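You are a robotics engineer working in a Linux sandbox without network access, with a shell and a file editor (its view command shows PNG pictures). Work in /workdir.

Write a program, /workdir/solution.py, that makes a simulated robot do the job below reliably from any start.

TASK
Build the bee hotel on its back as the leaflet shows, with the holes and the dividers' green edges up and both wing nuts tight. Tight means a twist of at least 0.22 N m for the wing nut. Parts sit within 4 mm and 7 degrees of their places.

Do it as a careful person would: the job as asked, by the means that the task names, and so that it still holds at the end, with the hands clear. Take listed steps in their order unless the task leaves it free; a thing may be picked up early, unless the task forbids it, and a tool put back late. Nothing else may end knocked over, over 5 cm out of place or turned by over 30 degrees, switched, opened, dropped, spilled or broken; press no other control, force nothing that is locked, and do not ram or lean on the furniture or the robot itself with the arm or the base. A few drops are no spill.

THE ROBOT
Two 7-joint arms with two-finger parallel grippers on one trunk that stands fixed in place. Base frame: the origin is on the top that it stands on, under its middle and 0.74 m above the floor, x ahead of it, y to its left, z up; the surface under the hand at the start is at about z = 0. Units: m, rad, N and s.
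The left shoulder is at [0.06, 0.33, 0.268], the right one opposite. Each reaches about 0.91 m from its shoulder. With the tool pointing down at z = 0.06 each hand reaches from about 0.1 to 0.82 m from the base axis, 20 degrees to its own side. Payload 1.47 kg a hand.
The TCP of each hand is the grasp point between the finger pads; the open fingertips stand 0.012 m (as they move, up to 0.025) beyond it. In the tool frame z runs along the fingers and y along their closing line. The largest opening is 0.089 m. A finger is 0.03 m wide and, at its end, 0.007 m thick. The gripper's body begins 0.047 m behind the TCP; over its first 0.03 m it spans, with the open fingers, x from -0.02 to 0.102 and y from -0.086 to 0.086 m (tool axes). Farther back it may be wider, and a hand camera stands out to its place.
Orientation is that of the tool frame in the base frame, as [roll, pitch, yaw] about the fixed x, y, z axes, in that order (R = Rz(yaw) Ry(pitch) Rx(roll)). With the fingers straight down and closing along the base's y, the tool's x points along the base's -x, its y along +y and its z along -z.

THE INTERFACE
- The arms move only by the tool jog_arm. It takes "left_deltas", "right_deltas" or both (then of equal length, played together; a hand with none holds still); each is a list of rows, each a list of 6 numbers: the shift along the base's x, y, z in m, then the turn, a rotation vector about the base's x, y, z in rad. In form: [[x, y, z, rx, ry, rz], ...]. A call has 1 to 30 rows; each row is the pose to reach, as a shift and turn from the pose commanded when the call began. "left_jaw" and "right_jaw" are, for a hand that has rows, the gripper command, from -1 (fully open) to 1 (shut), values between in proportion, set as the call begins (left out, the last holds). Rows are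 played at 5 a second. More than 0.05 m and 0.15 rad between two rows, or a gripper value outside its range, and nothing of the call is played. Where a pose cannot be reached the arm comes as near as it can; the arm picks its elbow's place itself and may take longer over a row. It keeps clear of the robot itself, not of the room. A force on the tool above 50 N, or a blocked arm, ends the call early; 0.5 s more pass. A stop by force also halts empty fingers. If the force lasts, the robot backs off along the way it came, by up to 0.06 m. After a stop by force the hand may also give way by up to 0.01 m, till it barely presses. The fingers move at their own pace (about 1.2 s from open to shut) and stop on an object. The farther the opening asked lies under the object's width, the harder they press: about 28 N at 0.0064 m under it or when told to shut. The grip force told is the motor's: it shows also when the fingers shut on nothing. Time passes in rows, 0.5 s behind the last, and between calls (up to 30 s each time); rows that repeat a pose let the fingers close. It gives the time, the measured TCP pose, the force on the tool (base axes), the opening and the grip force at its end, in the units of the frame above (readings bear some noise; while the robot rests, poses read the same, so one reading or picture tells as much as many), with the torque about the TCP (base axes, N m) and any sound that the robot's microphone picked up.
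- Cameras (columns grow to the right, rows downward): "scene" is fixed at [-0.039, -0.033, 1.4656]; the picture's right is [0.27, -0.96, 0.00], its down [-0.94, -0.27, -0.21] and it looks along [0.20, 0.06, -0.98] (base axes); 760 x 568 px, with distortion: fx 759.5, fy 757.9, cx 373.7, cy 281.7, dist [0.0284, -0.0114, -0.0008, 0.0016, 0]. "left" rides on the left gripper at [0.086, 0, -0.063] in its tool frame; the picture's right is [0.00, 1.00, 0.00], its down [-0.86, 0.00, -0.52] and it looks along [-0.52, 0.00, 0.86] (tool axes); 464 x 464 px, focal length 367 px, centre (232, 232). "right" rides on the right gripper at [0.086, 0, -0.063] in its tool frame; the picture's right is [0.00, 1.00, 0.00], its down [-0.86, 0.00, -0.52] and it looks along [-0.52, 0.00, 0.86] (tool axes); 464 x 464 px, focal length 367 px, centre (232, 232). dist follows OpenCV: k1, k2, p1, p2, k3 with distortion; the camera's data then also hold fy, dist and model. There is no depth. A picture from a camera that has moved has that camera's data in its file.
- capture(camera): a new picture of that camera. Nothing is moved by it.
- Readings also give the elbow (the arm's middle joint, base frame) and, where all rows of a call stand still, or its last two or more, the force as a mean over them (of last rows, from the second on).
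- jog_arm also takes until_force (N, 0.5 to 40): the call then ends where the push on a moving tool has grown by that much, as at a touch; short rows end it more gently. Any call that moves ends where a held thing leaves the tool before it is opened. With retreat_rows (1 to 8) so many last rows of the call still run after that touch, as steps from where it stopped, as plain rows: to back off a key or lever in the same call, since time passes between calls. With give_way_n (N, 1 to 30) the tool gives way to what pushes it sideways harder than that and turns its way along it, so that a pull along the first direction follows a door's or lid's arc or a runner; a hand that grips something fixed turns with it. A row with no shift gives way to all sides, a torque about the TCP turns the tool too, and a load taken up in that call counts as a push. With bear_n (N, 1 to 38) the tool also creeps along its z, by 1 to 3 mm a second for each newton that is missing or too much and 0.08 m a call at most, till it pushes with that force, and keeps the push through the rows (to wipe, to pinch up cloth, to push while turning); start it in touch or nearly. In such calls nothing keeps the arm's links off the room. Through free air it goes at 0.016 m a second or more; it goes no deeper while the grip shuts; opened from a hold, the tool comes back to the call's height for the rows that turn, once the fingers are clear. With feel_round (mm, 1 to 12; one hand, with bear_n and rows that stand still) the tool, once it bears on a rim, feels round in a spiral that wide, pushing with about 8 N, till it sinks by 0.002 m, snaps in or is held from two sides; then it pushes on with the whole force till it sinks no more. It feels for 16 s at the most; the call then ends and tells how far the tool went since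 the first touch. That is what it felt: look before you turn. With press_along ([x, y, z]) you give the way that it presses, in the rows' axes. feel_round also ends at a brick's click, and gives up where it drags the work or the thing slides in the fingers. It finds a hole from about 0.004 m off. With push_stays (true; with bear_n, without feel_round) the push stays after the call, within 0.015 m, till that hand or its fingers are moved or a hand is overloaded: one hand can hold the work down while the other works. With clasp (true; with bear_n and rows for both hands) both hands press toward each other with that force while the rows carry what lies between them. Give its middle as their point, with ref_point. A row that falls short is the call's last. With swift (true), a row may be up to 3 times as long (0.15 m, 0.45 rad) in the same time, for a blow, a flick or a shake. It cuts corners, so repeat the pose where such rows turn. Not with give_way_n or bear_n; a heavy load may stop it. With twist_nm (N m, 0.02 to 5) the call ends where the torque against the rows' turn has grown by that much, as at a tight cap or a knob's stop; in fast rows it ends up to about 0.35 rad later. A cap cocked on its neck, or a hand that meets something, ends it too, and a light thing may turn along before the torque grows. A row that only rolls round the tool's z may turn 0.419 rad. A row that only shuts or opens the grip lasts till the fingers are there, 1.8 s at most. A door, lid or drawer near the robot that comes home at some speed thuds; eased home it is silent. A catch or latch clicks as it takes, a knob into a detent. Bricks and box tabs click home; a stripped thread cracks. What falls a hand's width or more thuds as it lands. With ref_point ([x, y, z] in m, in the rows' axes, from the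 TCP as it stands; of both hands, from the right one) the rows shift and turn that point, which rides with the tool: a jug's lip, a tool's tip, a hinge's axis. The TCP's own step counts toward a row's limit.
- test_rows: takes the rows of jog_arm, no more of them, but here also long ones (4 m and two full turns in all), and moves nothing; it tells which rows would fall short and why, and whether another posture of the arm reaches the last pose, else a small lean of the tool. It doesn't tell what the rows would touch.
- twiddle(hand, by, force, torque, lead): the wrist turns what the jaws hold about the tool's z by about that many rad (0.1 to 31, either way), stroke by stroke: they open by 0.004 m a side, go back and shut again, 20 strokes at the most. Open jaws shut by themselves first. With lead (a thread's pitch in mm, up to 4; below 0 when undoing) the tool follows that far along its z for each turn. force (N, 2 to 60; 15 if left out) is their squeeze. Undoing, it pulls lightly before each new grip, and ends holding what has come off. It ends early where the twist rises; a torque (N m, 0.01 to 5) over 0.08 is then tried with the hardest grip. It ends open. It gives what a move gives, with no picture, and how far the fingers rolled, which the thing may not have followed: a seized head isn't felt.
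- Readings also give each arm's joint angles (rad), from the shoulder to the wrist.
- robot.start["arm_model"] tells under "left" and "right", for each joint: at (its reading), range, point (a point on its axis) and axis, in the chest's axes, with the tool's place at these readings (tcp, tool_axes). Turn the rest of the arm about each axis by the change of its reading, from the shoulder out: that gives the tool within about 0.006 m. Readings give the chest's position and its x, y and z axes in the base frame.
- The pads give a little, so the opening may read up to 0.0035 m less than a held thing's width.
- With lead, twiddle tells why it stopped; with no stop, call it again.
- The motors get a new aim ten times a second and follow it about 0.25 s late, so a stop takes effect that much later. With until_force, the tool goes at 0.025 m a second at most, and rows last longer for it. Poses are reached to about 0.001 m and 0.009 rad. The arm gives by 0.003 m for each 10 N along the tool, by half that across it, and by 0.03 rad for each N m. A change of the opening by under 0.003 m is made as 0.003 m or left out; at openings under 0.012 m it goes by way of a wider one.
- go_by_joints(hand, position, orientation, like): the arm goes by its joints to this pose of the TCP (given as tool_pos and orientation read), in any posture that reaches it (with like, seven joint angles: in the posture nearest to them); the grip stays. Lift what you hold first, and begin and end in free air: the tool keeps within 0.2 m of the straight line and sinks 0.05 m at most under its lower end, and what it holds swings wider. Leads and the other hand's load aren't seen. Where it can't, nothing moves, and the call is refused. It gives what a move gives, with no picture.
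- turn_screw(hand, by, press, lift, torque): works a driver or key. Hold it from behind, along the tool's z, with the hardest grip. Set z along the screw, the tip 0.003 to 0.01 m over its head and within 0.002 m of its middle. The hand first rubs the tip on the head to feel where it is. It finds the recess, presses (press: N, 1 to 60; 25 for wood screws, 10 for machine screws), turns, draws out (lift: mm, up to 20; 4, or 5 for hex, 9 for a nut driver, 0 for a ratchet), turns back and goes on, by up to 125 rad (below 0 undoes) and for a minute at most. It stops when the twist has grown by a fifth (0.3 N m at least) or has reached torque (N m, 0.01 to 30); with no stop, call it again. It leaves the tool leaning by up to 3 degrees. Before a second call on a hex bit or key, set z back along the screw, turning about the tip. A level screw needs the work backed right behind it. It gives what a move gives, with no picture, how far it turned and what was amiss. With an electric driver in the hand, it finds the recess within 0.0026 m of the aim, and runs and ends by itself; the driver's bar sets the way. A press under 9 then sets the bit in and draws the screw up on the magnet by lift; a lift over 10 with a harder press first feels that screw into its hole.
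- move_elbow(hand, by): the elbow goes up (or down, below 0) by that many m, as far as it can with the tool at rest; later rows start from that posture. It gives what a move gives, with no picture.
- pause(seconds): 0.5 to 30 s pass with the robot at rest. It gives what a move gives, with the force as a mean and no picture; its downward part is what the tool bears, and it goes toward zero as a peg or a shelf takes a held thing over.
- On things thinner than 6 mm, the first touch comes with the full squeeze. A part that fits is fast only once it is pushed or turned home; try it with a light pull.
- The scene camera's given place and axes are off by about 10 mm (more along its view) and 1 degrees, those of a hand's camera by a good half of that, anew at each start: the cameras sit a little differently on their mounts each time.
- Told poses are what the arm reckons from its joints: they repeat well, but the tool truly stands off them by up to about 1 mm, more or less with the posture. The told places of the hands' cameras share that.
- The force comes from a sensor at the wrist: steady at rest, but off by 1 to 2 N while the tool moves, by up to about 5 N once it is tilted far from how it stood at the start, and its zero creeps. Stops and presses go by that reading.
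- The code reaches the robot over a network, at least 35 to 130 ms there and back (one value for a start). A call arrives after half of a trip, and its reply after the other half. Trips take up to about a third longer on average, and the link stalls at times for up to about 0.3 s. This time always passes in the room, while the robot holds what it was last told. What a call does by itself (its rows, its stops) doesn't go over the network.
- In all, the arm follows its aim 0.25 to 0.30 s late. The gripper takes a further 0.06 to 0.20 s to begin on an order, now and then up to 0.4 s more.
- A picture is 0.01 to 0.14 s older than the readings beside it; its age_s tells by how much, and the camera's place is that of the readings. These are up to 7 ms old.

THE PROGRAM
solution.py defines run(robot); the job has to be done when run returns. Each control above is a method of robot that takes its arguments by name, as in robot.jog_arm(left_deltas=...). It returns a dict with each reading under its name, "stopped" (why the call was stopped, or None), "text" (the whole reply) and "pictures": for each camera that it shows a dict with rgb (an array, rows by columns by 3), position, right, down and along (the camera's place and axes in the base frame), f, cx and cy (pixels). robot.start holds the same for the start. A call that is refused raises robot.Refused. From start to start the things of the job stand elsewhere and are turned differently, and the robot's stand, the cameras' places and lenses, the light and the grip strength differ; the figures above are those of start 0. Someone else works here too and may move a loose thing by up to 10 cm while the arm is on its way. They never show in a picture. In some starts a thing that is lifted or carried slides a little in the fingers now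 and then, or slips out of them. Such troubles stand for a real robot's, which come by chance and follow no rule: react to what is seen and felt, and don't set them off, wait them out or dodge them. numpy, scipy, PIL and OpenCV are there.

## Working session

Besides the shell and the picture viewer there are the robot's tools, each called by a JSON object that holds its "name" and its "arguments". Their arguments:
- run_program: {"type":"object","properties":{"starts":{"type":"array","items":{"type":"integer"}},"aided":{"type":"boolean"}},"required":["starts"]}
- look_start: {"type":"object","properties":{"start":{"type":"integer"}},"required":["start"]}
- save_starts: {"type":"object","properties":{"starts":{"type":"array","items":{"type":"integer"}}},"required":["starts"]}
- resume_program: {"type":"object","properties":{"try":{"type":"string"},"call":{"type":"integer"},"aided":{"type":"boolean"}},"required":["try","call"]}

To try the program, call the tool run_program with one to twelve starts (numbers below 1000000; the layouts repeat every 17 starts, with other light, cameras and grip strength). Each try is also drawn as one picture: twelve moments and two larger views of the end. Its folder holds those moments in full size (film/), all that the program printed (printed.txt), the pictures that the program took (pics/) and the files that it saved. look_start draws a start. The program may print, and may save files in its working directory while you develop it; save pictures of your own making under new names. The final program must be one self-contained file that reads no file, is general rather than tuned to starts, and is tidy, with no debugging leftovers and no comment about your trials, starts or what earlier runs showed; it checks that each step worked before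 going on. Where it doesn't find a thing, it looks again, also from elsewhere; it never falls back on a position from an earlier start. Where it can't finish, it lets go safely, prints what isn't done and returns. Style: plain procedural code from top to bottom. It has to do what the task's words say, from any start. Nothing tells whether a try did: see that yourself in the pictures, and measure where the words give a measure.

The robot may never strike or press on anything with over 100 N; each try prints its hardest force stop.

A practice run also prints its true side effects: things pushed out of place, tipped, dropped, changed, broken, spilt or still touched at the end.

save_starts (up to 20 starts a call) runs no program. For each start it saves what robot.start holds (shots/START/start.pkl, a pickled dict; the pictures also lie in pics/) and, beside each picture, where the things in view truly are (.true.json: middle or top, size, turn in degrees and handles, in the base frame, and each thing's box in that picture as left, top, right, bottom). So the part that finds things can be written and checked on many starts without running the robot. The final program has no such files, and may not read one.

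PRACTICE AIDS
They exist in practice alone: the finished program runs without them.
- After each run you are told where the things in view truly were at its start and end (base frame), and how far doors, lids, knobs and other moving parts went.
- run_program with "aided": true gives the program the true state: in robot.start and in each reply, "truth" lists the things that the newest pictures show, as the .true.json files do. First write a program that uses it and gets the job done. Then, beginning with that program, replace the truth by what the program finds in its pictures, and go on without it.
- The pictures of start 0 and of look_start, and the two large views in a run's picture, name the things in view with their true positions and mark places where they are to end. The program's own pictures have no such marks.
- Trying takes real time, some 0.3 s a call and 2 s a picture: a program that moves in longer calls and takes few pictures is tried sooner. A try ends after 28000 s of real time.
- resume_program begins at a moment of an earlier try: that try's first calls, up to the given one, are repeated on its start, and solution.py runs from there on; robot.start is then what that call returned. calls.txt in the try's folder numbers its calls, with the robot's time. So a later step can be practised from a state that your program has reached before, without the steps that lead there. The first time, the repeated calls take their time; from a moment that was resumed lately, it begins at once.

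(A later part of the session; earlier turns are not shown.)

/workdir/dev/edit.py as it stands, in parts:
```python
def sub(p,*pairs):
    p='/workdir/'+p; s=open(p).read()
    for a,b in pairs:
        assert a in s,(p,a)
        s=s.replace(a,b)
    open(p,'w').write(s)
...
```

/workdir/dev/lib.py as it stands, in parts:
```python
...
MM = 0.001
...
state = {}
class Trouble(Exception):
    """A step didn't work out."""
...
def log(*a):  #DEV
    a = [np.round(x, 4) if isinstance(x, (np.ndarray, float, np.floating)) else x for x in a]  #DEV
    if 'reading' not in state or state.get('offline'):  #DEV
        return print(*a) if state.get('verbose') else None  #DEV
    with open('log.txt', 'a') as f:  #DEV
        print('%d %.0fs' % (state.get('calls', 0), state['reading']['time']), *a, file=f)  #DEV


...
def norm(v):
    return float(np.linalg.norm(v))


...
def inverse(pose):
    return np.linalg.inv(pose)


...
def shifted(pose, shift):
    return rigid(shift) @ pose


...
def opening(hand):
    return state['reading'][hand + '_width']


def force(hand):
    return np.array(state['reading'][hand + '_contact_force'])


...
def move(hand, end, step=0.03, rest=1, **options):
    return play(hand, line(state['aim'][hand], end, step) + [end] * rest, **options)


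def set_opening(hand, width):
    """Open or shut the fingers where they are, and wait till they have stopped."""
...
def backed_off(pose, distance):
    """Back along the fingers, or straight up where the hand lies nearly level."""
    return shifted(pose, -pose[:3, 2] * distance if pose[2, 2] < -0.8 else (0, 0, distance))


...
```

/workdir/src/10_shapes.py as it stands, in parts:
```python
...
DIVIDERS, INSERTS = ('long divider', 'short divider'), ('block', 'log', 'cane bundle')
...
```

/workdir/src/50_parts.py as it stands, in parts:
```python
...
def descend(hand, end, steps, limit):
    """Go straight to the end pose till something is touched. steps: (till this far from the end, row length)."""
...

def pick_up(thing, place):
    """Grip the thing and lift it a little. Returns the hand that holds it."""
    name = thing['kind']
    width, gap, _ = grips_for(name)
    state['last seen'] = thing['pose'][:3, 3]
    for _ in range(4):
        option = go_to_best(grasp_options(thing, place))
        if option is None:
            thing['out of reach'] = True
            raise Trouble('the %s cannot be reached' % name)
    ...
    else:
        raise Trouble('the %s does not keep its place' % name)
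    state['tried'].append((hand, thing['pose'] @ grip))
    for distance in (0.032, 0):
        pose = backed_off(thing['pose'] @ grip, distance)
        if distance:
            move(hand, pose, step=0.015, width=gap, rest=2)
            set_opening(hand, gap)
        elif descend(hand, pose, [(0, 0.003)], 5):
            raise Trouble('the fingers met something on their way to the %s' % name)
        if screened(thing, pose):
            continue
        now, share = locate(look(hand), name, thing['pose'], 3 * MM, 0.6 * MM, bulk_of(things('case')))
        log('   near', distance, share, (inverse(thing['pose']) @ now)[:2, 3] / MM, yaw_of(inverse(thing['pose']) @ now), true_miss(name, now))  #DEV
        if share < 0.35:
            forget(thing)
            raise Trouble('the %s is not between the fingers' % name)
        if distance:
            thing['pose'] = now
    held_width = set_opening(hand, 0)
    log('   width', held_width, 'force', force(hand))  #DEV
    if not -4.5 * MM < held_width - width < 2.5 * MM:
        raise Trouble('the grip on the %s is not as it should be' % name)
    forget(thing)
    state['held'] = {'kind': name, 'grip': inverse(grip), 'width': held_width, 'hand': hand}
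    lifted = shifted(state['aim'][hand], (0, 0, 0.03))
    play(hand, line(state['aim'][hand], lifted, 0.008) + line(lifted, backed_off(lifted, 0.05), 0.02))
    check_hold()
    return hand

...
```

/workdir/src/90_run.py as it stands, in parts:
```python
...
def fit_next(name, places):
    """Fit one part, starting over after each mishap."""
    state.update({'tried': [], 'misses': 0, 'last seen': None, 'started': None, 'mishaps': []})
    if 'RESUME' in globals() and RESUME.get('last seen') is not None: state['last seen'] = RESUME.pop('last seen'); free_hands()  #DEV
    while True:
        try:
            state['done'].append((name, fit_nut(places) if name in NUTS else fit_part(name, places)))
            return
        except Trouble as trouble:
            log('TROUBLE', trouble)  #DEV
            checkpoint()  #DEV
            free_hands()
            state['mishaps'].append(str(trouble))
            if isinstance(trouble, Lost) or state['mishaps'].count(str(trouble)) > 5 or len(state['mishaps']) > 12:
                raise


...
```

```bash
cd /workdir; sed -n '/^9[0-9] /,$p' runs/042_start68/log.txt | cut -c1-220 | head -70; cd dev; python3 tools.py 042_start68 3 1.1 106 109 112 171 174 176
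```

```text
91 154s pick short divider left cost 2.1766 at [0.2802 0.3504] lean 0.55 [-0.592, -1.356, 1.225, 2.735, 0.627, 1.405, 1.428]
92 154s      seen short divider 0.9469 0.9718 [0.2795 0.3509] 1.5732
92 154s      seen short divider 0.9283 0.9973 [0.2416 0.3509] 1.573
95 157s    near 0.032 0.9244 [ 0.0831 -0.1496] 0.0001 TRUE [ 0.4 -1.   0. ] yaw -0.1 tilt 0
97 161s    near 0 0.8254 [-0.0162  0.138 ] -0.0021 TRUE [ 0.5 -1.   0. ] yaw -0.0 tilt 0
99 163s    width 0.0059 force [-0.3 -0.2  0.1]
100 165s    stop: stopped in row 7 (left hand): the held thing left the tool; the commanded pose is now the measured one
100 165s TROUBLE the short divider has slipped out of the fingers
100 165s checkpoint 1
106 173s      seen short divider 0.9694 0.9789 [0.2424 0.351 ] 1.572
106 173s      seen short divider 0.968 0.9637 [0.266  0.3245] 1.5742
108 178s pick short divider left cost 2.3452 at [0.2424 0.351 ] lean 0.55 [0.457, -1.438, -1.23, 2.691, -0.658, 1.576, -1.525]
109 178s      seen short divider 0.9443 0.9859 [0.2417 0.3501] 1.5698
112 181s    near 0.032 0.8937 [-0.175 -0.034] 0.0007 TRUE [0.3 0.1 0. ] yaw 0.0 tilt 0
113 184s    stop: stopped in row 11 (left hand): the force on the tool changed by as much as was asked; the commanded pose now l
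113 184s TROUBLE the fingers met something on their way to the short divider
113 184s checkpoint 1
116 188s    NOTE straighten left False [0.557, -1.354, -1.047, 2.367, -0.476, 1.787, -1.562]
120 196s pick short divider left cost 2.5377 at [0.266  0.3245] lean 0.55 [-0.106, -0.719, 0.869, 2.747, 0.07, 1.218, 2.079]
121 196s      seen short divider 0.9097 0.9035 [0.2646 0.3251] 1.5709
121 196s      seen short divider 0.8681 0.9995 [0.2416 0.3507] 1.5716
124 199s    near 0.032 0.7323 [-0.6789 -0.1623] 0.0009 TRUE [ 9.2 -0.4 -1. ] yaw -0.1 tilt 16
125 202s    stop: stopped in row 10 (left hand): the force on the tool changed by as much as was asked; the commanded pose now l
125 202s TROUBLE the fingers met something on their way to the short divider
125 202s checkpoint 1
131 213s pick short divider left cost 2.886 at [0.2416 0.3507] lean 0.55 [0.419, -1.363, -1.215, 2.704, -0.613, 1.529, -1.587]
132 213s      seen short divider 0.9076 0.9934 [0.235  0.3508] 1.5703
135 216s    near 0.032 0.8788 [-0.3183  0.2733] -0.0004 TRUE [3.3 0.6 0. ] yaw 0.0 tilt 6
137 220s    near 0 0.8088 [-0.1095 -0.0256] -0.0004 TRUE [3.3 0.7 0. ] yaw 0.1 tilt 6
139 222s    width 0.0065 force [ 8.  -0.7 -0.1]
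140 224s    NOTE straighten left False [0.386, -1.403, -1.189, 2.759, -0.602, 1.538, -1.555]
144 231s put short divider cost 0.1211 [-0.028  0.   ] 0 0 [0.182, -0.607, 0.761, 2.754, -0.077, 0.524, 1.026]
145 231s    in hand 0.7195 [2.  0.3 0. ] [0.  0.  0.6] width 0.0059 TRUE [ 1.7  0.2 -4.2] yaw -0.7 tilt 4
145 231s    case 0.8993 [-2.152   1.2614] -0.3496 TRUE [-0.  -1.4  0.5] yaw 0.4 tilt 0
146 233s    aimed [-0.3097  0.3011  0.1916] 0.382
147 233s    in hand 0.7614 [ 0.2 -0.7  0. ] [-0.   0.  -1.5] width 0.0059 TRUE [ 1.5 -0.8 -4.1] yaw 0.8 tilt 4
147 233s    case 0.87 [0.3833 0.1047] 0.0078 TRUE [-0.1 -1.   0.5] yaw 0.4 tilt 0
148 234s    aimed [ 0.3685 -0.0046 -0.4115] 0.382
149 238s    stop: stopped in row 16 (left hand): the force on the tool changed by as much as was asked; the commanded pose now l
149 238s    down: short by 41.3885 force [-1.9  0.5 -3.3]
153 242s    case 0.9001 [0.0799 1.1204] 0.22 TRUE [-0.2 -1.1  0.5] yaw 0.2 tilt 0
153 242s    sits short divider 0.5059 [-0.6005  0.0178] -0.9052 TRUE [ 1.7 -1.5 37. ] yaw 1.1 tilt 4
158 252s    stop: stopped in row 19 (left hand): the force on the tool changed by as much as was asked; the commanded pose now l
158 252s    NOTE pressed 33.2414
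162 262s    stop: stopped in row 3 (left hand): the force on the tool changed by as much as was asked; the commanded pose now li
162 262s    NOTE pressed 1.7414
166 272s    stop: stopped in row 3 (left hand): the force on the tool changed by as much as was asked; the commanded pose now li
166 272s    NOTE pressed 1.7414
168 276s checkpoint 2
170 279s pick short divider left cost 0.6318 at [0.2648 0.3244] lean 0.55 [0.04, -0.719, -0.796, 2.779, -0.024, 1.213, -2.093]
171 279s      seen short divider 0.9215 0.9025 [0.2648 0.3241] 1.5698
174 283s    near 0.032 0.8765 [0.9244 0.0345] 0.0006 TRUE [ 9.3 -1.  -1. ] yaw 0.0 tilt 16
176 286s    near 0 0.5775 [-0.1026 -0.0762] 0.0002 TRUE [ 9.2 -0.9 -1. ] yaw 0.0 tilt 16
179 289s    width 0.0092 force [ 9.3 -1.9  1.1]
179 289s TROUBLE the grip on the short divider is not as it should be
179 289s checkpoint 2
185 301s pick short divider left cost 0.6462 at [0.2647 0.325 ] lean 0.55 [-0.494, -1.279, 1.211, 2.709, 0.574, 1.429, 1.562]
186 301s      seen short divider 0.9236 0.9281 [0.2649 0.326 ] 1.5716
189 304s    near 0.032 0.6899 [-0.5642  0.006 ] -0.0006 TRUE [ 9.1 -0.5 -1. ] yaw -0.0 tilt 16
191 308s    near 0 0.5752 [-0.1541  0.2472] -0.0003 TRUE [ 9.4 -0.3 -1. ] yaw 0.0 tilt 16
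193 310s    width 0.0097 force [9.4 1.1 2. ]
193 310s TROUBLE the grip on the short divider is not as it should be
193 310s checkpoint 2
199 322s pick short divider left cost 1.1333 at [0.2649 0.3255] lean 0.55 [0.257, -0.909, -1.014, 2.768, -0.248, 1.244, -1.878]
200 322s      seen short divider 0.9286 0.9039 [0.2648 0.3248] 1.5703
203 325s    near 0.032 0.8119 [ 0.9089 -0.0534] -0.0023 TRUE [ 9.1 -0.8 -1. ] yaw 0.2 tilt 16
205 328s    near 0 0.5832 [-0.377   0.1022] 0.0024 TRUE [ 9.2 -0.4 -1. ] yaw 0.0 tilt 16
208 331s    width 0.0092 force [ 9.3 -1.7  1.2]
208 331s TROUBLE the grip on the short divider is not as it should be
208 331s checkpoint 2
```

View /workdir/tmp/a.png

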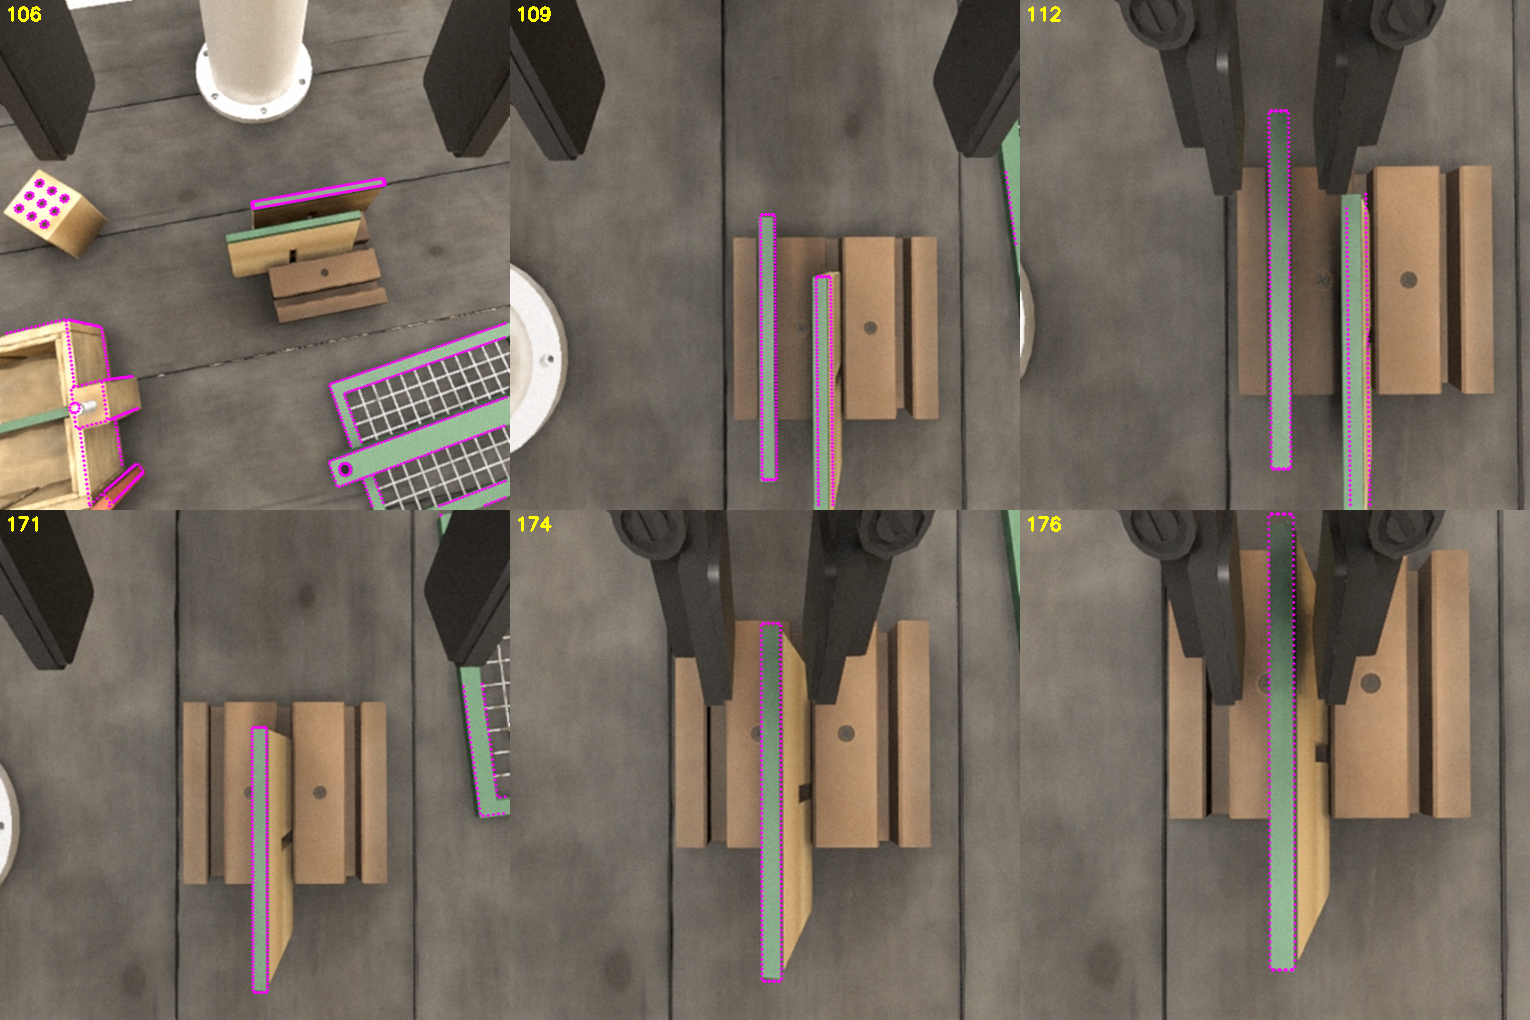

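```bash
cd /workdir; cat > dev/e.py <<'EOF'
from edit import *
sub('src/50_parts.py',
("""def pick_up(thing, place):
""", '''def give_way(hand, rest):
    """A divider that leans in its slot pushes the shut fingers sideways: follow that push till it stands upright."""
    across = state['aim'][hand][:3, 1]
    for _ in range(9):
        push = (force(hand) - rest) @ across
        log('   side push', push, opening(hand))  #DEV
        if abs(push) < 2.5:
            break
        move(hand, shifted(state['aim'][hand], np.sign(push) * 2.5 * MM * across), rest=2)


def pick_up(thing, place):
'''),
("""        elif descend(hand, pose, [(0, 0.003)], 5):
            raise Trouble('the fingers met something on their way to the %s' % name)
""", """        elif descend(hand, pose, [(0, 0.003)], 5):
            if name not in DIVIDERS or norm((state['aim'][hand] - pose)[:3, 3]) > 7 * MM:
                raise Trouble('the fingers met something on their way to the %s' % name)
            move(hand, backed_off(state['aim'][hand], MM))
            grip = inverse(thing['pose']) @ state['aim'][hand]
            log('   NOTE shallow grip', (state['aim'][hand] - pose)[:3, 3] / MM)  #DEV
"""),
("""    held_width = set_opening(hand, 0)
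    log('   width', held_width, 'force', force(hand))  #DEV
""", """    rest = force(hand)
    set_opening(hand, 0)
    if name in DIVIDERS:
        give_way(hand, rest)
    held_width = opening(hand)
    log('   width', held_width, 'force', force(hand))  #DEV
"""))
sub('src/90_run.py',("count(str(trouble)) > 5 or len(state['mishaps']) > 12","count(str(trouble)) > 7 or len(state['mishaps']) > 18"))
EOF
cd dev; python3 e.py; cat stopafter.py; cd ..; python3 dev/build.py runs/042_start68/state100.pk dev/stopafter.py; grep -n "^100\b\|^ *100" runs/042_start68/calls.txt | head -3
```

```text
STEPS=STEPS[:2]
100:100 165.1 s jog_arm
```

{"name": "resume_program", "arguments": {"try": "042_start68", "call": 100, "aided": true}}

```text
start 68: the program ran to its end; ended at 1389 s after 731 calls; force stops 0; side effects: none; picture: runs/043_start68/film.png
truly, at the start (base frame, m): hotel case middle [0.408, 0.051, 0.053], turned -87.0 degrees; long divider middle [0.318, 0.35, 0.039], turned -90.0 degrees; short divider middle [0.242, 0.35, 0.039], turned -90.0 degrees; short divider middle [0.28, 0.35, 0.039], turned -90.0 degrees; drilled block middle [0.203, 0.121, 0.033], turned 138.0 degrees; drilled block middle [0.512, -0.115, 0.033], turned -31.0 degrees; drilled log middle [0.254, -0.283, 0.033], turned -4.0 degrees; drilled log middle [0.364, -0.208, 0.033], turned -82.0 degrees; cane bundle middle [0.272, -0.195, 0.033], turned 85.0 degrees; cane bundle middle [0.147, -0.131, 0.033], turned -136.0 degrees; mesh guard middle [0.45, 0.432, 0.01], turned 97.0 degrees; wing nut middle [0.217, -0.047, 0.008], turned -136.0 degrees; wing nut middle [0.312, -0.359, 0.008], turned 93.0 degrees; leaflet middle [0.659, 0.16, 0.133], turned -88.0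 degrees
truly, at the end (base frame, m): hotel case middle [0.408, 0.052, 0.053], turned -87.0 degrees; long divider middle [0.377, 0.05, 0.041], turned -87.0 degrees; short divider middle [0.257, -0.04, 0.01], turned -101.0 degrees; short divider middle [0.378, 0.023, 0.041], turned -177.0 degrees; drilled block middle [0.203, 0.121, 0.033], turned 138.0 degrees; drilled block middle [0.512, -0.115, 0.033], turned -31.0 degrees; drilled log middle [0.254, -0.283, 0.033], turned -4.0 degrees; drilled log middle [0.364, -0.208, 0.033], turned -82.0 degrees; cane bundle middle [0.272, -0.195, 0.033], turned 85.0 degrees; cane bundle middle [0.147, -0.131, 0.033], turned -136.0 degrees; mesh guard middle [0.45, 0.432, 0.01], turned 97.0 degrees; wing nut middle [0.214, -0.049, 0.008], turned -135.0 degrees; wing nut middle [0.312, -0.359, 0.008], turned 93.0 degrees
Mishap: the short divider has slipped out of the fingers
Not finished: the flat short divider cannot be reached. Still to be fitted: short divider.
```

```bash
cd /workdir; grep -v "seen\|test:" runs/043_start68/log.txt | cut -c1-200 | head -150
```

```text
100 165s checkpoint 1
108 178s pick short divider left cost 2.1617 at [0.266  0.3242] lean 0.55 [-0.241, -0.833, 1.002, 2.738, 0.201, 1.239, 1.951]
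112 182s    near 0.032 0.6675 [-0.7765 -0.026 ] -0.0002 TRUE [ 9.3 -0.2 -1. ] yaw -0.1 tilt 16
113 185s    stop: stopped in row 10 (left hand): the force on the tool changed by as much as was asked; the commanded pose now l
113 185s TROUBLE the fingers met something on their way to the short divider
113 185s checkpoint 1
119 196s pick short divider left cost 2.4078 at [0.2416 0.3506] lean 0.55 [0.36, -1.22, -1.18, 2.717, -0.527, 1.45, -1.686]
123 199s    near 0.032 0.9412 [-0.5682 -0.2318] 0.0001 TRUE [3.1 0.2 0. ] yaw 0.0 tilt 6
125 202s    near 0 0.9028 [0.2674 0.0185] -0.0002 TRUE [ 3.1 -0.   0. ] yaw 0.0 tilt 6
127 205s    side push -8.3004 0.0065
128 206s    side push -5.2001 0.0065
129 207s    side push -1.4002 0.0059
129 207s    width 0.0059 force [ 1.5 -0.6 -0.4]
132 214s put short divider cost 0.1211 [-0.028  0.   ] 0 0 [-0.045, -0.789, 1.028, 2.744, 0.405, 0.559, 0.668]
133 214s    in hand 0.8382 [ 2.9 -0.2  0. ] [-0.  -0.  -0.4] width 0.0059 TRUE [ 1.1 -0.3 -3.7] yaw 0.8 tilt 5
133 214s TROUBLE the short divider has slid in the fingers
133 214s checkpoint 1
135 220s    stop: stopped in row 23 (left hand): the held thing left the tool; the commanded pose is now the measured one
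151 252s pick short divider right cost 1.537 at [0.2647 0.3242] lean 0.55 [0.304, 0.496, 0.904, 2.086, -0.468, 0.265, -0.101]
155 255s    near 0.032 0.605 [0.9974 0.2903] -0.003 TRUE [10.3 -0.6 -1. ] yaw -0.0 tilt 16
157 258s    near 0 0.5241 [-1.0422  0.0777] 0.0035 TRUE [10.4  0.5 -1. ] yaw -0.2 tilt 16
159 261s    side push 8.8004 0.0067
160 262s    side push 7.8001 0.0067
161 263s    side push 5.8994 0.0065
162 264s    side push 4.1987 0.0065
163 266s    side push 2.299 0.0059
163 266s    width 0.0059 force [ 2.  -1.7  2.6]
166 273s put short divider cost 0.1205 [0.028 0.   ] 0 0 [-1.349, 0.227, 2.423, 2.447, -0.941, 0.787, 1.677]
167 273s    in hand 1.0 [-1.2 -0.2  0. ] [ 0.  -0.   0.1] width 0.0059 TRUE [1.  0.5 0.3] yaw -0.0 tilt 0
167 273s    case 0.9348 [-0.9909  0.4246] 0.0115 TRUE [ 0.8 -0.4  0.5] yaw 0.0 tilt 0
168 275s    aimed [-0.2718 -0.273   0.093 ] 0.665
169 275s    in hand 0.9982 [ 0.2 -0.1  0. ] [-0.   0.   0.1] width 0.0059 TRUE [ 1.1  0.3 -0.4] yaw -0.1 tilt 0
169 275s    case 0.9212 [ 0.0987 -0.3155] 0.0666 TRUE [ 1.1 -0.3  0.5] yaw -0.0 tilt 0
170 276s    aimed [-1.0763  0.6729 -0.7102] 0.663
171 283s    stop: stopped in row 30 (right hand): the force on the tool changed by as much as was asked; the commanded pose now 
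171 283s    down: short by 0.0898 force [-0.4 -0.4  0.5]
175 287s    case 0.8878 [-0.224   0.4708] -0.1312 TRUE [0.6 0.5 0.5] yaw 0.1 tilt 0
175 287s    sits short divider 1.0 [-0.2293  0.4507] -0.0847 TRUE [0.4 0.6 0. ] yaw 0.2 tilt 0
175 287s checkpoint 2
225 361s TROUBLE the flat short divider cannot be reached
225 361s checkpoint 2
309 496s TROUBLE the flat short divider cannot be reached
309 496s checkpoint 2
396 643s TROUBLE the flat short divider cannot be reached
396 643s checkpoint 2
483 788s TROUBLE the flat short divider cannot be reached
483 788s checkpoint 2
570 934s TROUBLE the flat short divider cannot be reached
570 934s checkpoint 2
657 1085s TROUBLE the flat short divider cannot be reached
657 1085s checkpoint 2
744 1238s TROUBLE the flat short divider cannot be reached
744 1238s checkpoint 2
831 1389s TROUBLE the flat short divider cannot be reached
831 1389s checkpoint 2
```

```bash
cd /workdir; sed -n '/^133 /,/^151 /p;/^17[5-9] /,/^225 /p' runs/043_start68/log.txt | cut -c1-200 | head -60; ls runs/043_start68/v1[3-9]* runs/043_start68/v2[0-2]* | xargs -n1 basename | tr '\n' ' '; cat src/40_plan.py
```

```text
133 214s    in hand 0.8382 [ 2.9 -0.2  0. ] [-0.  -0.  -0.4] width 0.0059 TRUE [ 1.1 -0.3 -3.7] yaw 0.8 tilt 5
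133 214s TROUBLE the short divider has slid in the fingers
133 214s checkpoint 1
135 220s    stop: stopped in row 23 (left hand): the held thing left the tool; the commanded pose is now the measured one
143 235s      seen flat short divider 0.9246 0.7053 [ 0.2564 -0.0427] 1.3672
146 239s      seen flat short divider 0.8473 0.6449 [ 0.2631 -0.0436] 1.3701
149 246s      seen flat short divider 0.8632 0.6721 [ 0.2571 -0.0416] 1.365
151 252s pick short divider right cost 1.537 at [0.2647 0.3242] lean 0.55 [0.304, 0.496, 0.904, 2.086, -0.468, 0.265, -0.101]
175 287s    case 0.8878 [-0.224   0.4708] -0.1312 TRUE [0.6 0.5 0.5] yaw 0.1 tilt 0
175 287s    sits short divider 1.0 [-0.2293  0.4507] -0.0847 TRUE [0.4 0.6 0. ] yaw 0.2 tilt 0
175 287s checkpoint 2
178 291s      seen flat short divider 0.8127 0.2715 [-0.0922 -0.407 ] -1.5872
178 291s      seen flat short divider 0.8045 0.244 [-0.0938 -0.4948] 1.5674
178 291s      seen flat short divider 0.7601 0.2529 [-0.0894 -0.0442] -1.6073
178 291s      seen flat short divider 0.749 0.3325 [-0.0911 -0.145 ] -1.5817
178 291s      seen flat short divider 0.7355 0.2677 [-0.0936 -0.4465] 1.5686
178 291s      seen flat short divider 0.7257 0.3475 [-0.0906 -0.1075] -1.5693
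178 291s      seen flat short divider 0.725 0.365 [-0.0908 -0.0946] -1.5732
178 291s      seen flat short divider 0.6428 0.1268 [ 0.3402 -0.6442] 3.1391
178 291s      seen flat short divider 0.6344 0.3159 [-0.093  -0.1839] 1.5642
178 291s      seen flat short divider 0.6088 0.1687 [-0.0894 -0.0208] -1.5749
181 294s      seen flat short divider 0.6439 0.5617 [ 0.465 -0.63 ] -3.1405
181 294s      seen flat short divider 0.6383 0.3659 [ 0.424 -0.63 ] -3.1411
184 298s      seen flat short divider 0.7482 0.7518 [ 0.2515 -0.0392] 1.37
187 301s      seen flat short divider 0.7618 0.6925 [ 0.2582 -0.0405] 1.3736
187 301s      seen flat short divider 0.745 0.2341 [-0.0925 -0.0831] 1.5734
187 301s      seen flat short divider 0.7168 0.2603 [-0.0909 -0.1423] -1.5902
187 301s      seen flat short divider 0.7158 0.2462 [-0.0924 -0.2026] 1.5742
187 301s      seen flat short divider 0.7157 0.3282 [-0.0924 -0.12  ] 1.5728
187 301s      seen flat short divider 0.7151 0.2449 [-0.0911 -0.2515] -1.5623
187 301s      seen flat short divider 0.7146 0.3515 [-0.0904 -0.1792] -1.594
187 301s      seen flat short divider 0.6712 0.2615 [-0.0903 -0.2684] -1.5457
187 301s      seen flat short divider 0.6258 0.2762 [-0.0899 -0.3011] -1.5437
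192 309s      seen flat short divider 0.8054 0.2541 [-0.0926  0.5325] -1.5498
192 309s      seen flat short divider 0.7765 0.3465 [-0.0929  0.1602] 1.5703
192 309s      seen flat short divider 0.7576 0.3344 [-0.0911  0.1431] -1.5608
192 309s      seen flat short divider 0.7359 0.2901 [-0.0922  0.4789] -1.5745
192 309s      seen flat short divider 0.7355 0.2802 [-0.092   0.4423] -1.565
192 309s      seen flat short divider 0.6939 0.3063 [-0.0919  0.4131] -1.5649
192 309s      seen flat short divider 0.6724 0.2523 [-0.0919  0.3665] -1.5688
192 309s      seen flat short divider 0.661 0.2759 [-0.0901  0.1073] -1.5636
201 320s      seen flat short divider 0.8405 0.6186 [ 0.2558 -0.0401] 1.4197
201 320s      seen flat short divider 0.7818 0.2912 [-0.0933  0.0768] 1.5707
201 320s      seen flat short divider 0.7402 0.2581 [-0.0917  0.292 ] -1.5929
201 320s      seen flat short divider 0.7372 0.2615 [-0.0937  0.2457] 1.5776
201 320s      seen flat short divider 0.7361 0.2472 [-0.0936  0.2005] 1.5736
201 320s      seen flat short divider 0.7348 0.2983 [-0.0921  0.1887] -1.5861
201 320s      seen flat short divider 0.7341 0.2303 [-0.0934  0.117 ] 1.573
201 320s      seen flat short divider 0.7338 0.2954 [-0.0918  0.1405] -1.5473
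201 320s      seen flat short divider 0.7067 0.2985 [-0.0919  0.2672] -1.5407
206 332s      seen flat short divider 0.9056 0.6304 [ 0.258  -0.0405] 1.3896
209 335s      seen flat short divider 0.7999 0.5658 [ 0.2592 -0.0408] -1.78
212 340s      seen flat short divider 0.62 0.0594 [ 0.1054 -0.648 ] -0.6371
212 340s      seen flat short divider 0.6156 0.372 [-0.0721 -0.3336] 2.419
212 340s      seen flat short divider 0.6018 0.089 [ 0.1556 -0.7023] -0.7099
215 344s      seen flat short divider 0.6419 0.1262 [ 0.3663 -0.7332] -3.1379
215 344s      seen flat short divider 0.6229 0.2459 [ 0.2784 -0.6974] 1.6536
218 348s      seen flat short divider 0.7326 0.2289 [ 0.7921 -0.6302] 3.1367
218 348s      seen flat short divider 0.7143 0.2597 [ 0.8154 -0.6302] 3.1355
218 348s      seen flat short divider 0.6995 0.2885 [ 0.8393 -0.114 ] -1.6091
v133_left.pkl v143_right.pkl v146_right.pkl v149_right.pkl v152_right.pkl v155_right.pkl v157_right.pkl v167_right.pkl v169_right.pkl v175_right.pkl v178_right.pkl v181_right.pkl v184_right.pkl v187_right.pkl v192_left.pkl v195_left.pkl v198_left.pkl v201_left.pkl v206_right.pkl v209_right.pkl v212_right.pkl v215_right.pkl v218_right.pkl v221_right.pkl v225_right.pkl v228_right.pkl # ---------------------------------------------------------------- keeping clear

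def lattice(xs, ys, zs):
    return np.stack(np.meshgrid(xs, ys, zs), -1).reshape(-1, 3) * MM


def hand_points(width):
    """Points on the outside of the hand, in the tool's frame."""
    half, tip = width / 2 / MM, fingertip(width) / MM
    parts = [lattice(np.linspace(20, 102, 8), np.linspace(-28, 28, 5), [-47]), lattice([102], [-28, 0, 28], [-65, -85, -105]),
             lattice([-20, 20], np.linspace(-50, 50, 7), [-47]), lattice([-40, 40], [-55, 0, 55], [-77, -110, -150])]
    for s in (1, -1):
        parts += [lattice(np.linspace(-15.5, 15.5, 4), [s * half, s * (half + 8)], [tip, tip - 11]),
                  lattice(np.linspace(-17.5, 17.5, 4), s * (half + np.array([10, 20])), [tip - 22]),
                  lattice(np.linspace(-17.5, 17.5, 4), [s * (half + 36)], np.linspace(tip - 34, -75, 5))]
    parts += [np.array([(x, y, z) for x, y in ring(r, 10)]) * MM for r, z in ((48, -190), (70, -240), (70, -290))]
    return np.vstack(parts)


def held_points(hand):
    held = state['held']
    return apply(held['grip'], KINDS[held['kind']]['hull']) if held and held['hand'] == hand else np.zeros((0, 3))


def obstacles(*left_out):
    return POSTS + state['rack'] + bulk_of([t for t in state['things'] if not any(t is other for other in left_out)])


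def clearance(poses, points, solids):
    """The least room between the solids and points that ride through these poses."""
    cloud = np.vstack([apply(pose, points) for pose in poses])
    return min(float((cloud @ planes[:, :3].T + planes[:, 3]).max(1).min()) for planes in solids)


def backed_off(pose, distance):
    """Back along the fingers, or straight up where the hand lies nearly level."""
    return shifted(pose, -pose[:3, 2] * distance if pose[2, 2] < -0.8 else (0, 0, distance))


def within_reach(hand, pose):
    """The pose, moved clear of the trunk and of both arms' shoulders and near enough to keep the elbow bent."""
    height = apply(pose, (0, 0, -0.247))[2] - SHOULDER[hand][2]
    for centre, least, most in ((SHOULDER[OTHER[hand]], 0.27, np.inf), (np.zeros(3), 0.17, np.inf),
                                (SHOULDER[hand], 0.27, 0.065 + np.sqrt(0.63 ** 2 - height ** 2))):
        wrist = (apply(pose, (0, 0, -0.247)) - centre) * (1, 1, 0)
        pose = shifted(pose, wrist * (np.clip(norm(wrist), least, most) / norm(wrist) - 1))
    return pose


def ways_to(hand, goal, lowest):
    """Poses that lead to the goal: straight, then higher and higher, then with the hand turning at a free spot."""
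    start, roll = state['aim'][hand], present_roll(hand)
    for height in [z for z in (0, 0.2, 0.27, 0.33) if z >= lowest]:
        first, last = [within_reach(hand, backed_off(pose, height - pose[2, 3])) if pose[2, 3] < height else pose
                       for pose in (start, goal)]
        yield [first] + swing(hand, first, last, roll) + [goal]
    rolls = np.clip([roll, wrist_roll(hand, last)], -2.8, 2.8)
    for x, y in ((0.36, 0.1), (0.4, 0.3), (0.34, -0.1)):
        spot = (x, y * SIDE[hand], 0.33)
        before, after = [tool_pose(spot, azimuth(hand, spot) + turn) for turn in rolls]
        yield ([first] + swing(hand, first, before, roll) + swing(hand, before, after, rolls[0])
               + swing(hand, after, last, rolls[1]) + [goal])


def route(hand, goal, lowest=0):
    """A way to the goal on which the hand and its load touch nothing, or None."""
    start, solids = state['aim'][hand], obstacles()
    points = np.vstack([hand_points(opening(hand)), held_points(hand)])
    at_ends = min(clearance([start], points, solids), clearance([goal], points, solids))
    best, best_room = None, min(0.012, at_ends) - 2 * MM
    for way in ways_to(hand, goal, lowest):
        poses = [start]
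        for pose in way:
            if not np.allclose(pose, poses[-1], atol=1e-6):
                poses += line(poses[-1], pose, 0.049, 0.148)
        room = clearance([start] + [pose for a, b in zip(poses, poses[1:]) for pose in line(a, b, 0.02)], points, solids)
        if room > best_room:
            best, best_room = poses[1:] + [goal], room + 2 * MM
        if room >= min(0.03, at_ends) - 2 * MM:
            break
    return best


def wrist_bend(hand, pose):
    """The angle between the fingers and the forearm, roughly. A nearly straight wrist may flip over."""
    fingers, wrist = pose[:3, 2], apply(pose, (0, 0, -0.247)) - SHOULDER[hand]
    outward = np.cross(fingers, np.cross(wrist * (1, 1, 0), fingers))
    reach = wrist - 0.076 * outward / max(norm(outward), 1e-9)
    span = np.clip(norm(reach), 0.15, 0.64)
    slope = np.arctan2(reach[2], norm(reach[:2])) - np.arccos((span ** 2 + 0.351 ** 2 - 0.298 ** 2) / (2 * span * 0.351)) - 0.22
    forearm = np.r_[reach[:2] / norm(reach[:2]) * np.cos(slope), np.sin(slope)]
    return np.arccos(forearm @ fingers) * np.sign(forearm @ outward)


def awkwardness(hand, pose):
    """A rough measure of how hard this pose is for the arm."""
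    wrist, roll = apply(pose, (0, 0, -0.247)), abs(wrist_roll(hand, pose))
    own, other = radius(hand, wrist), radius(OTHER[hand], wrist)
    return (25 * max(0, 0.235 - own) + 50 * max(0, 0.19 - min(own, other)) + 12 * max(0, own - 0.6)
            + 30 * max(0, own - 0.66) + 0.1 * roll ** 2 + 2 * max(0, roll - 2.3)
            + 7 * max(0, 0.42 - wrist_bend(hand, pose)))


def parking(hand):
    return tool_pose((0.25, 0.70 * SIDE[hand], 0.33), 1.1 * SIDE[hand])


def park(hand):
    """Take the arm out of the other's way, beside the table."""
    spot = parking(hand)
    if norm((state['aim'][hand] - spot)[:3, 3]) > 0.03:
        rise(hand)
        poses = route(hand, spot)
        if not (poses and in_reach(hand, poses) and not play(hand, poses)) and not by_joints(hand, spot):
            raise Trouble('the %s arm cannot get out of the way' % hand)


def rise(hand):
    if state['aim'][hand][2, 3] < 0.25:
        move(hand, within_reach(hand, backed_off(state['aim'][hand], 0.27 - state['aim'][hand][2, 3])), rest=0)


def straighten(hand):
    """Bring the arm into an easy posture high over its own side of the table."""
    ready = tool_pose((0.34, 0.25 * SIDE[hand], 0.36), 0)
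    if norm((state['aim'][hand] - ready)[:3, 3]) > 0.01:
        rise(hand)
        if state['aim'][hand][0, 3] > 0.38 and radius(hand, state['aim'][hand][:3, 3]) > 0.38:
            move(hand, shifted(state['aim'][hand], (0.36 - state['aim'][hand][0, 3], 0, 0.04)), rest=0)
        by_joints(hand, ready)


def twisted(hand):
    """Whether the arm has worked itself into a bad posture; with a load it has to be very bad."""
    joints = state['reading'][hand + '_joint angles']
    if state['held'] or joints[1] < -1.3:
        return joints[1] < -1.3
    return abs(joints[0]) > 2.2 or max(abs(joints[2]), abs(joints[4])) > 1.7 or joints[5] < 0


def go_to_best(options):
    """Options are (cost, hand, poses, anything). Goes to the first pose of the cheapest one whose poses can all be
    reached, and returns that option; None where there is none."""
    options = sorted(options, key=lambda option: option[0])
    for second_round in (False, True):
        for option in options[:28 if second_round else 14]:
            _, hand, stations, _ = option
            park(OTHER[hand])
            if second_round and abs(state['reading'][OTHER[hand] + '_joint angles'][2]) > 0.3:
                by_joints(OTHER[hand], parking(OTHER[hand]))
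            if second_round or twisted(hand):
                log('   NOTE straighten', hand, second_round, state['reading'][hand + '_joint angles'])  #DEV
                straighten(hand)
            poses = route(hand, stations[0], 0.27 if second_round else 0)
            onward = [pose for a, b in zip(stations, stations[1:]) for pose in line(a, b)]
            if poses is None:  #DEV
                log('   no route', hand, stations[0][:3, 3])  #DEV
            if poses and in_reach(hand, poses + onward):
                stopped = play(hand, poses)
                if not stopped:
                    return option
                check_hold()
    return None


def check_hold():
    held = state['held']
    if held and opening(held['hand']) < held['width'] - 4 * MM:
        state.update({'held': None, 'last seen': measured(held['hand'])[:3, 3]})
        raise Trouble('the %s has slipped out of the fingers' % held['kind'])


# ---------------------------------------------------------------- looking

def look(hand):
    reply = call('capture', camera=hand)
    view = make_view(reply['pictures'][hand], hand, measured(hand), opening(hand))
    pickle.dump(dict(P=reply['pictures'][hand], truth=reply.get('truth'), tool=measured(hand), width=opening(hand), hand=hand, mount=state['mount'], cast=state['cast'], things=state['things'], held=state['held'], done=state['done']), open('v%03d_%s.pkl' % (state['calls'], hand), 'wb'))  #DEV
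    return view


def facing(point, distance, heading, tilt):
    """The tool pose from which the camera looks at a point."""
    pose = tool_pose((0, 0, 0), heading, tilt)
    return shifted(pose, np.asarray(point) - apply(pose @ CAMERA, (0, 0, distance)))


def views_from(hand, poses):
    """Pictures from those of the poses that can be reached."""
    park(OTHER[hand])
    for pose in poses:
        way = route(hand, pose)
        if way and in_reach(hand, way) and not play(hand, way, width=FULL_OPENING):
            yield look(hand)


def survey_poses(hand, places):
    return [tool_pose((x, y * SIDE[hand], z), heading * SIDE[hand], tilt) for x, y, z, heading, tilt in places]


FIRST_LOOKS = [(0.36, 0.42, 0.38, 0.2, 0.15), (0.46, 0.36, 0.38, 0, 0.45), (0.45, 0.08, 0.38, -0.2, 0.45),
               (0.34, 0.12, 0.38, -0.3, 0.1)]
MORE_LOOKS = [(0.2, 0.02, 0.33, -1.4, 0.35), (0.3, 0.2, 0.3, -0.9, 0.2), (0.26, 0.5, 0.33, 0.9, 0.2),
              (0.45, 0.5, 0.35, 1.2, 0.4), (0.55, 0.36, 0.38, 0, 0.6), (0.42, 0.2, 0.35, 1.3, 0.3),
              (0.36, -0.05, 0.36, -2.2, 0.3)]


def note_all(views, names):
    for group in (['case'], ['guard', 'long divider'], ('short divider',) + INSERTS, FALLEN_INSERTS,
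                  FLAT_DIVIDERS, NUTS):
        for view in views:
            note(view, [name for name in group if name in names])


def check_camera(hand, guess):
    """Look at the case from all sides to find the camera's true place. Returns the case's pose."""
    middle = apply(guess, (0, 0.016, 0.073))
    poses = [facing(middle, distance, azimuth(hand, middle) + turn, tilt) for distance, turn, tilt in
             ((0.27, -2, 0), (0.26, -0.7, 0.5), (0.27, 0, 0), (0.38, 0.7, 0.1), (0.27, 2, 0))]
    return calibrate_camera(list(views_from(hand, poses[::-SIDE[hand]])), guess)


def take_stock():
    """Look over the table with both hands, check each camera on the case, and list what is there."""
    for hand in sorted(HANDS, key=lambda hand: -abs(measured(hand)[1, 3])):
        if not by_joints(hand, parking(hand)):
            park(hand)
    unchecked = list(HANDS)
    for places in (FIRST_LOOKS, MORE_LOOKS, FIRST_LOOKS + MORE_LOOKS):
        views = []
        for hand in ('right', 'left'):
            own = list(views_from(hand, survey_poses(hand, places)))
            if hand not in state['cast']:
                state['cast'][hand] = np.median([colour / colour.mean() for colour in map(table_colour, own)], 0)
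            views += own
        note_leaflet(views)
        found = [match for view in views for match in matches(view, 'case', None, 0, 0)]
        try:
            if not found:
                raise Trouble('the case is nowhere to be seen')
            state['things'] = things('leaflet') + [{'kind': 'case', 'pose': max(found, key=lambda match: match[0])[1]}]
            while unchecked:
                things('case')[0]['pose'] = check_camera(unchecked[0], things('case')[0]['pose'])
                unchecked.pop(0)
            break
        except Trouble as trouble:
            log('   trouble', trouble)  #DEV
            reason = trouble
    else:
        raise reason
    note_leaflet(views)
    note_all(views, ('guard', 'lying nut') + DIVIDERS + INSERTS)
    state['rack'] = [placed([box(-48, 48, -20, 20, -6, 18)], thing['pose'])[0] for thing in things(*DIVIDERS)]
    log('stock', [(t['kind'], np.round(t['pose'][:2, 3], 3).tolist()) for t in state['things']])  #DEV


def search_for(names, wanted):
    """Look for things of these kinds: where one was seen last till enough are known, and elsewhere till one is."""
    near, rounds = state['last seen'], []
    first = min(HANDS, key=lambda hand: abs(state['aim'][hand][1, 3] if near is None else near[1] - SHOULDER[hand][1]))
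    if near is not None:
        spot = (near[0], near[1], 0.04)
        rounds = [(wanted, first, [facing(spot, 0.36, azimuth(first, spot) + turn, tilt)
                                   for turn, tilt in ((0, 0.3), (1.5, 0.1), (-1.5, 0.1))])]
    rounds += [(1, hand, survey_poses(hand, places)) for places in (FIRST_LOOKS, MORE_LOOKS) for hand in (first, OTHER[first])]
    for enough, hand, poses in rounds:
        for pose in poses:
            if len(at_hand(*names)) < enough:
                note_all(list(views_from(hand, [pose])), names + (INSERTS if names[0] in INSERTS else ()))
    state['last seen'] = None
    if not things(*names):
        raise Lost('no %s is to be seen' % names[0])
```

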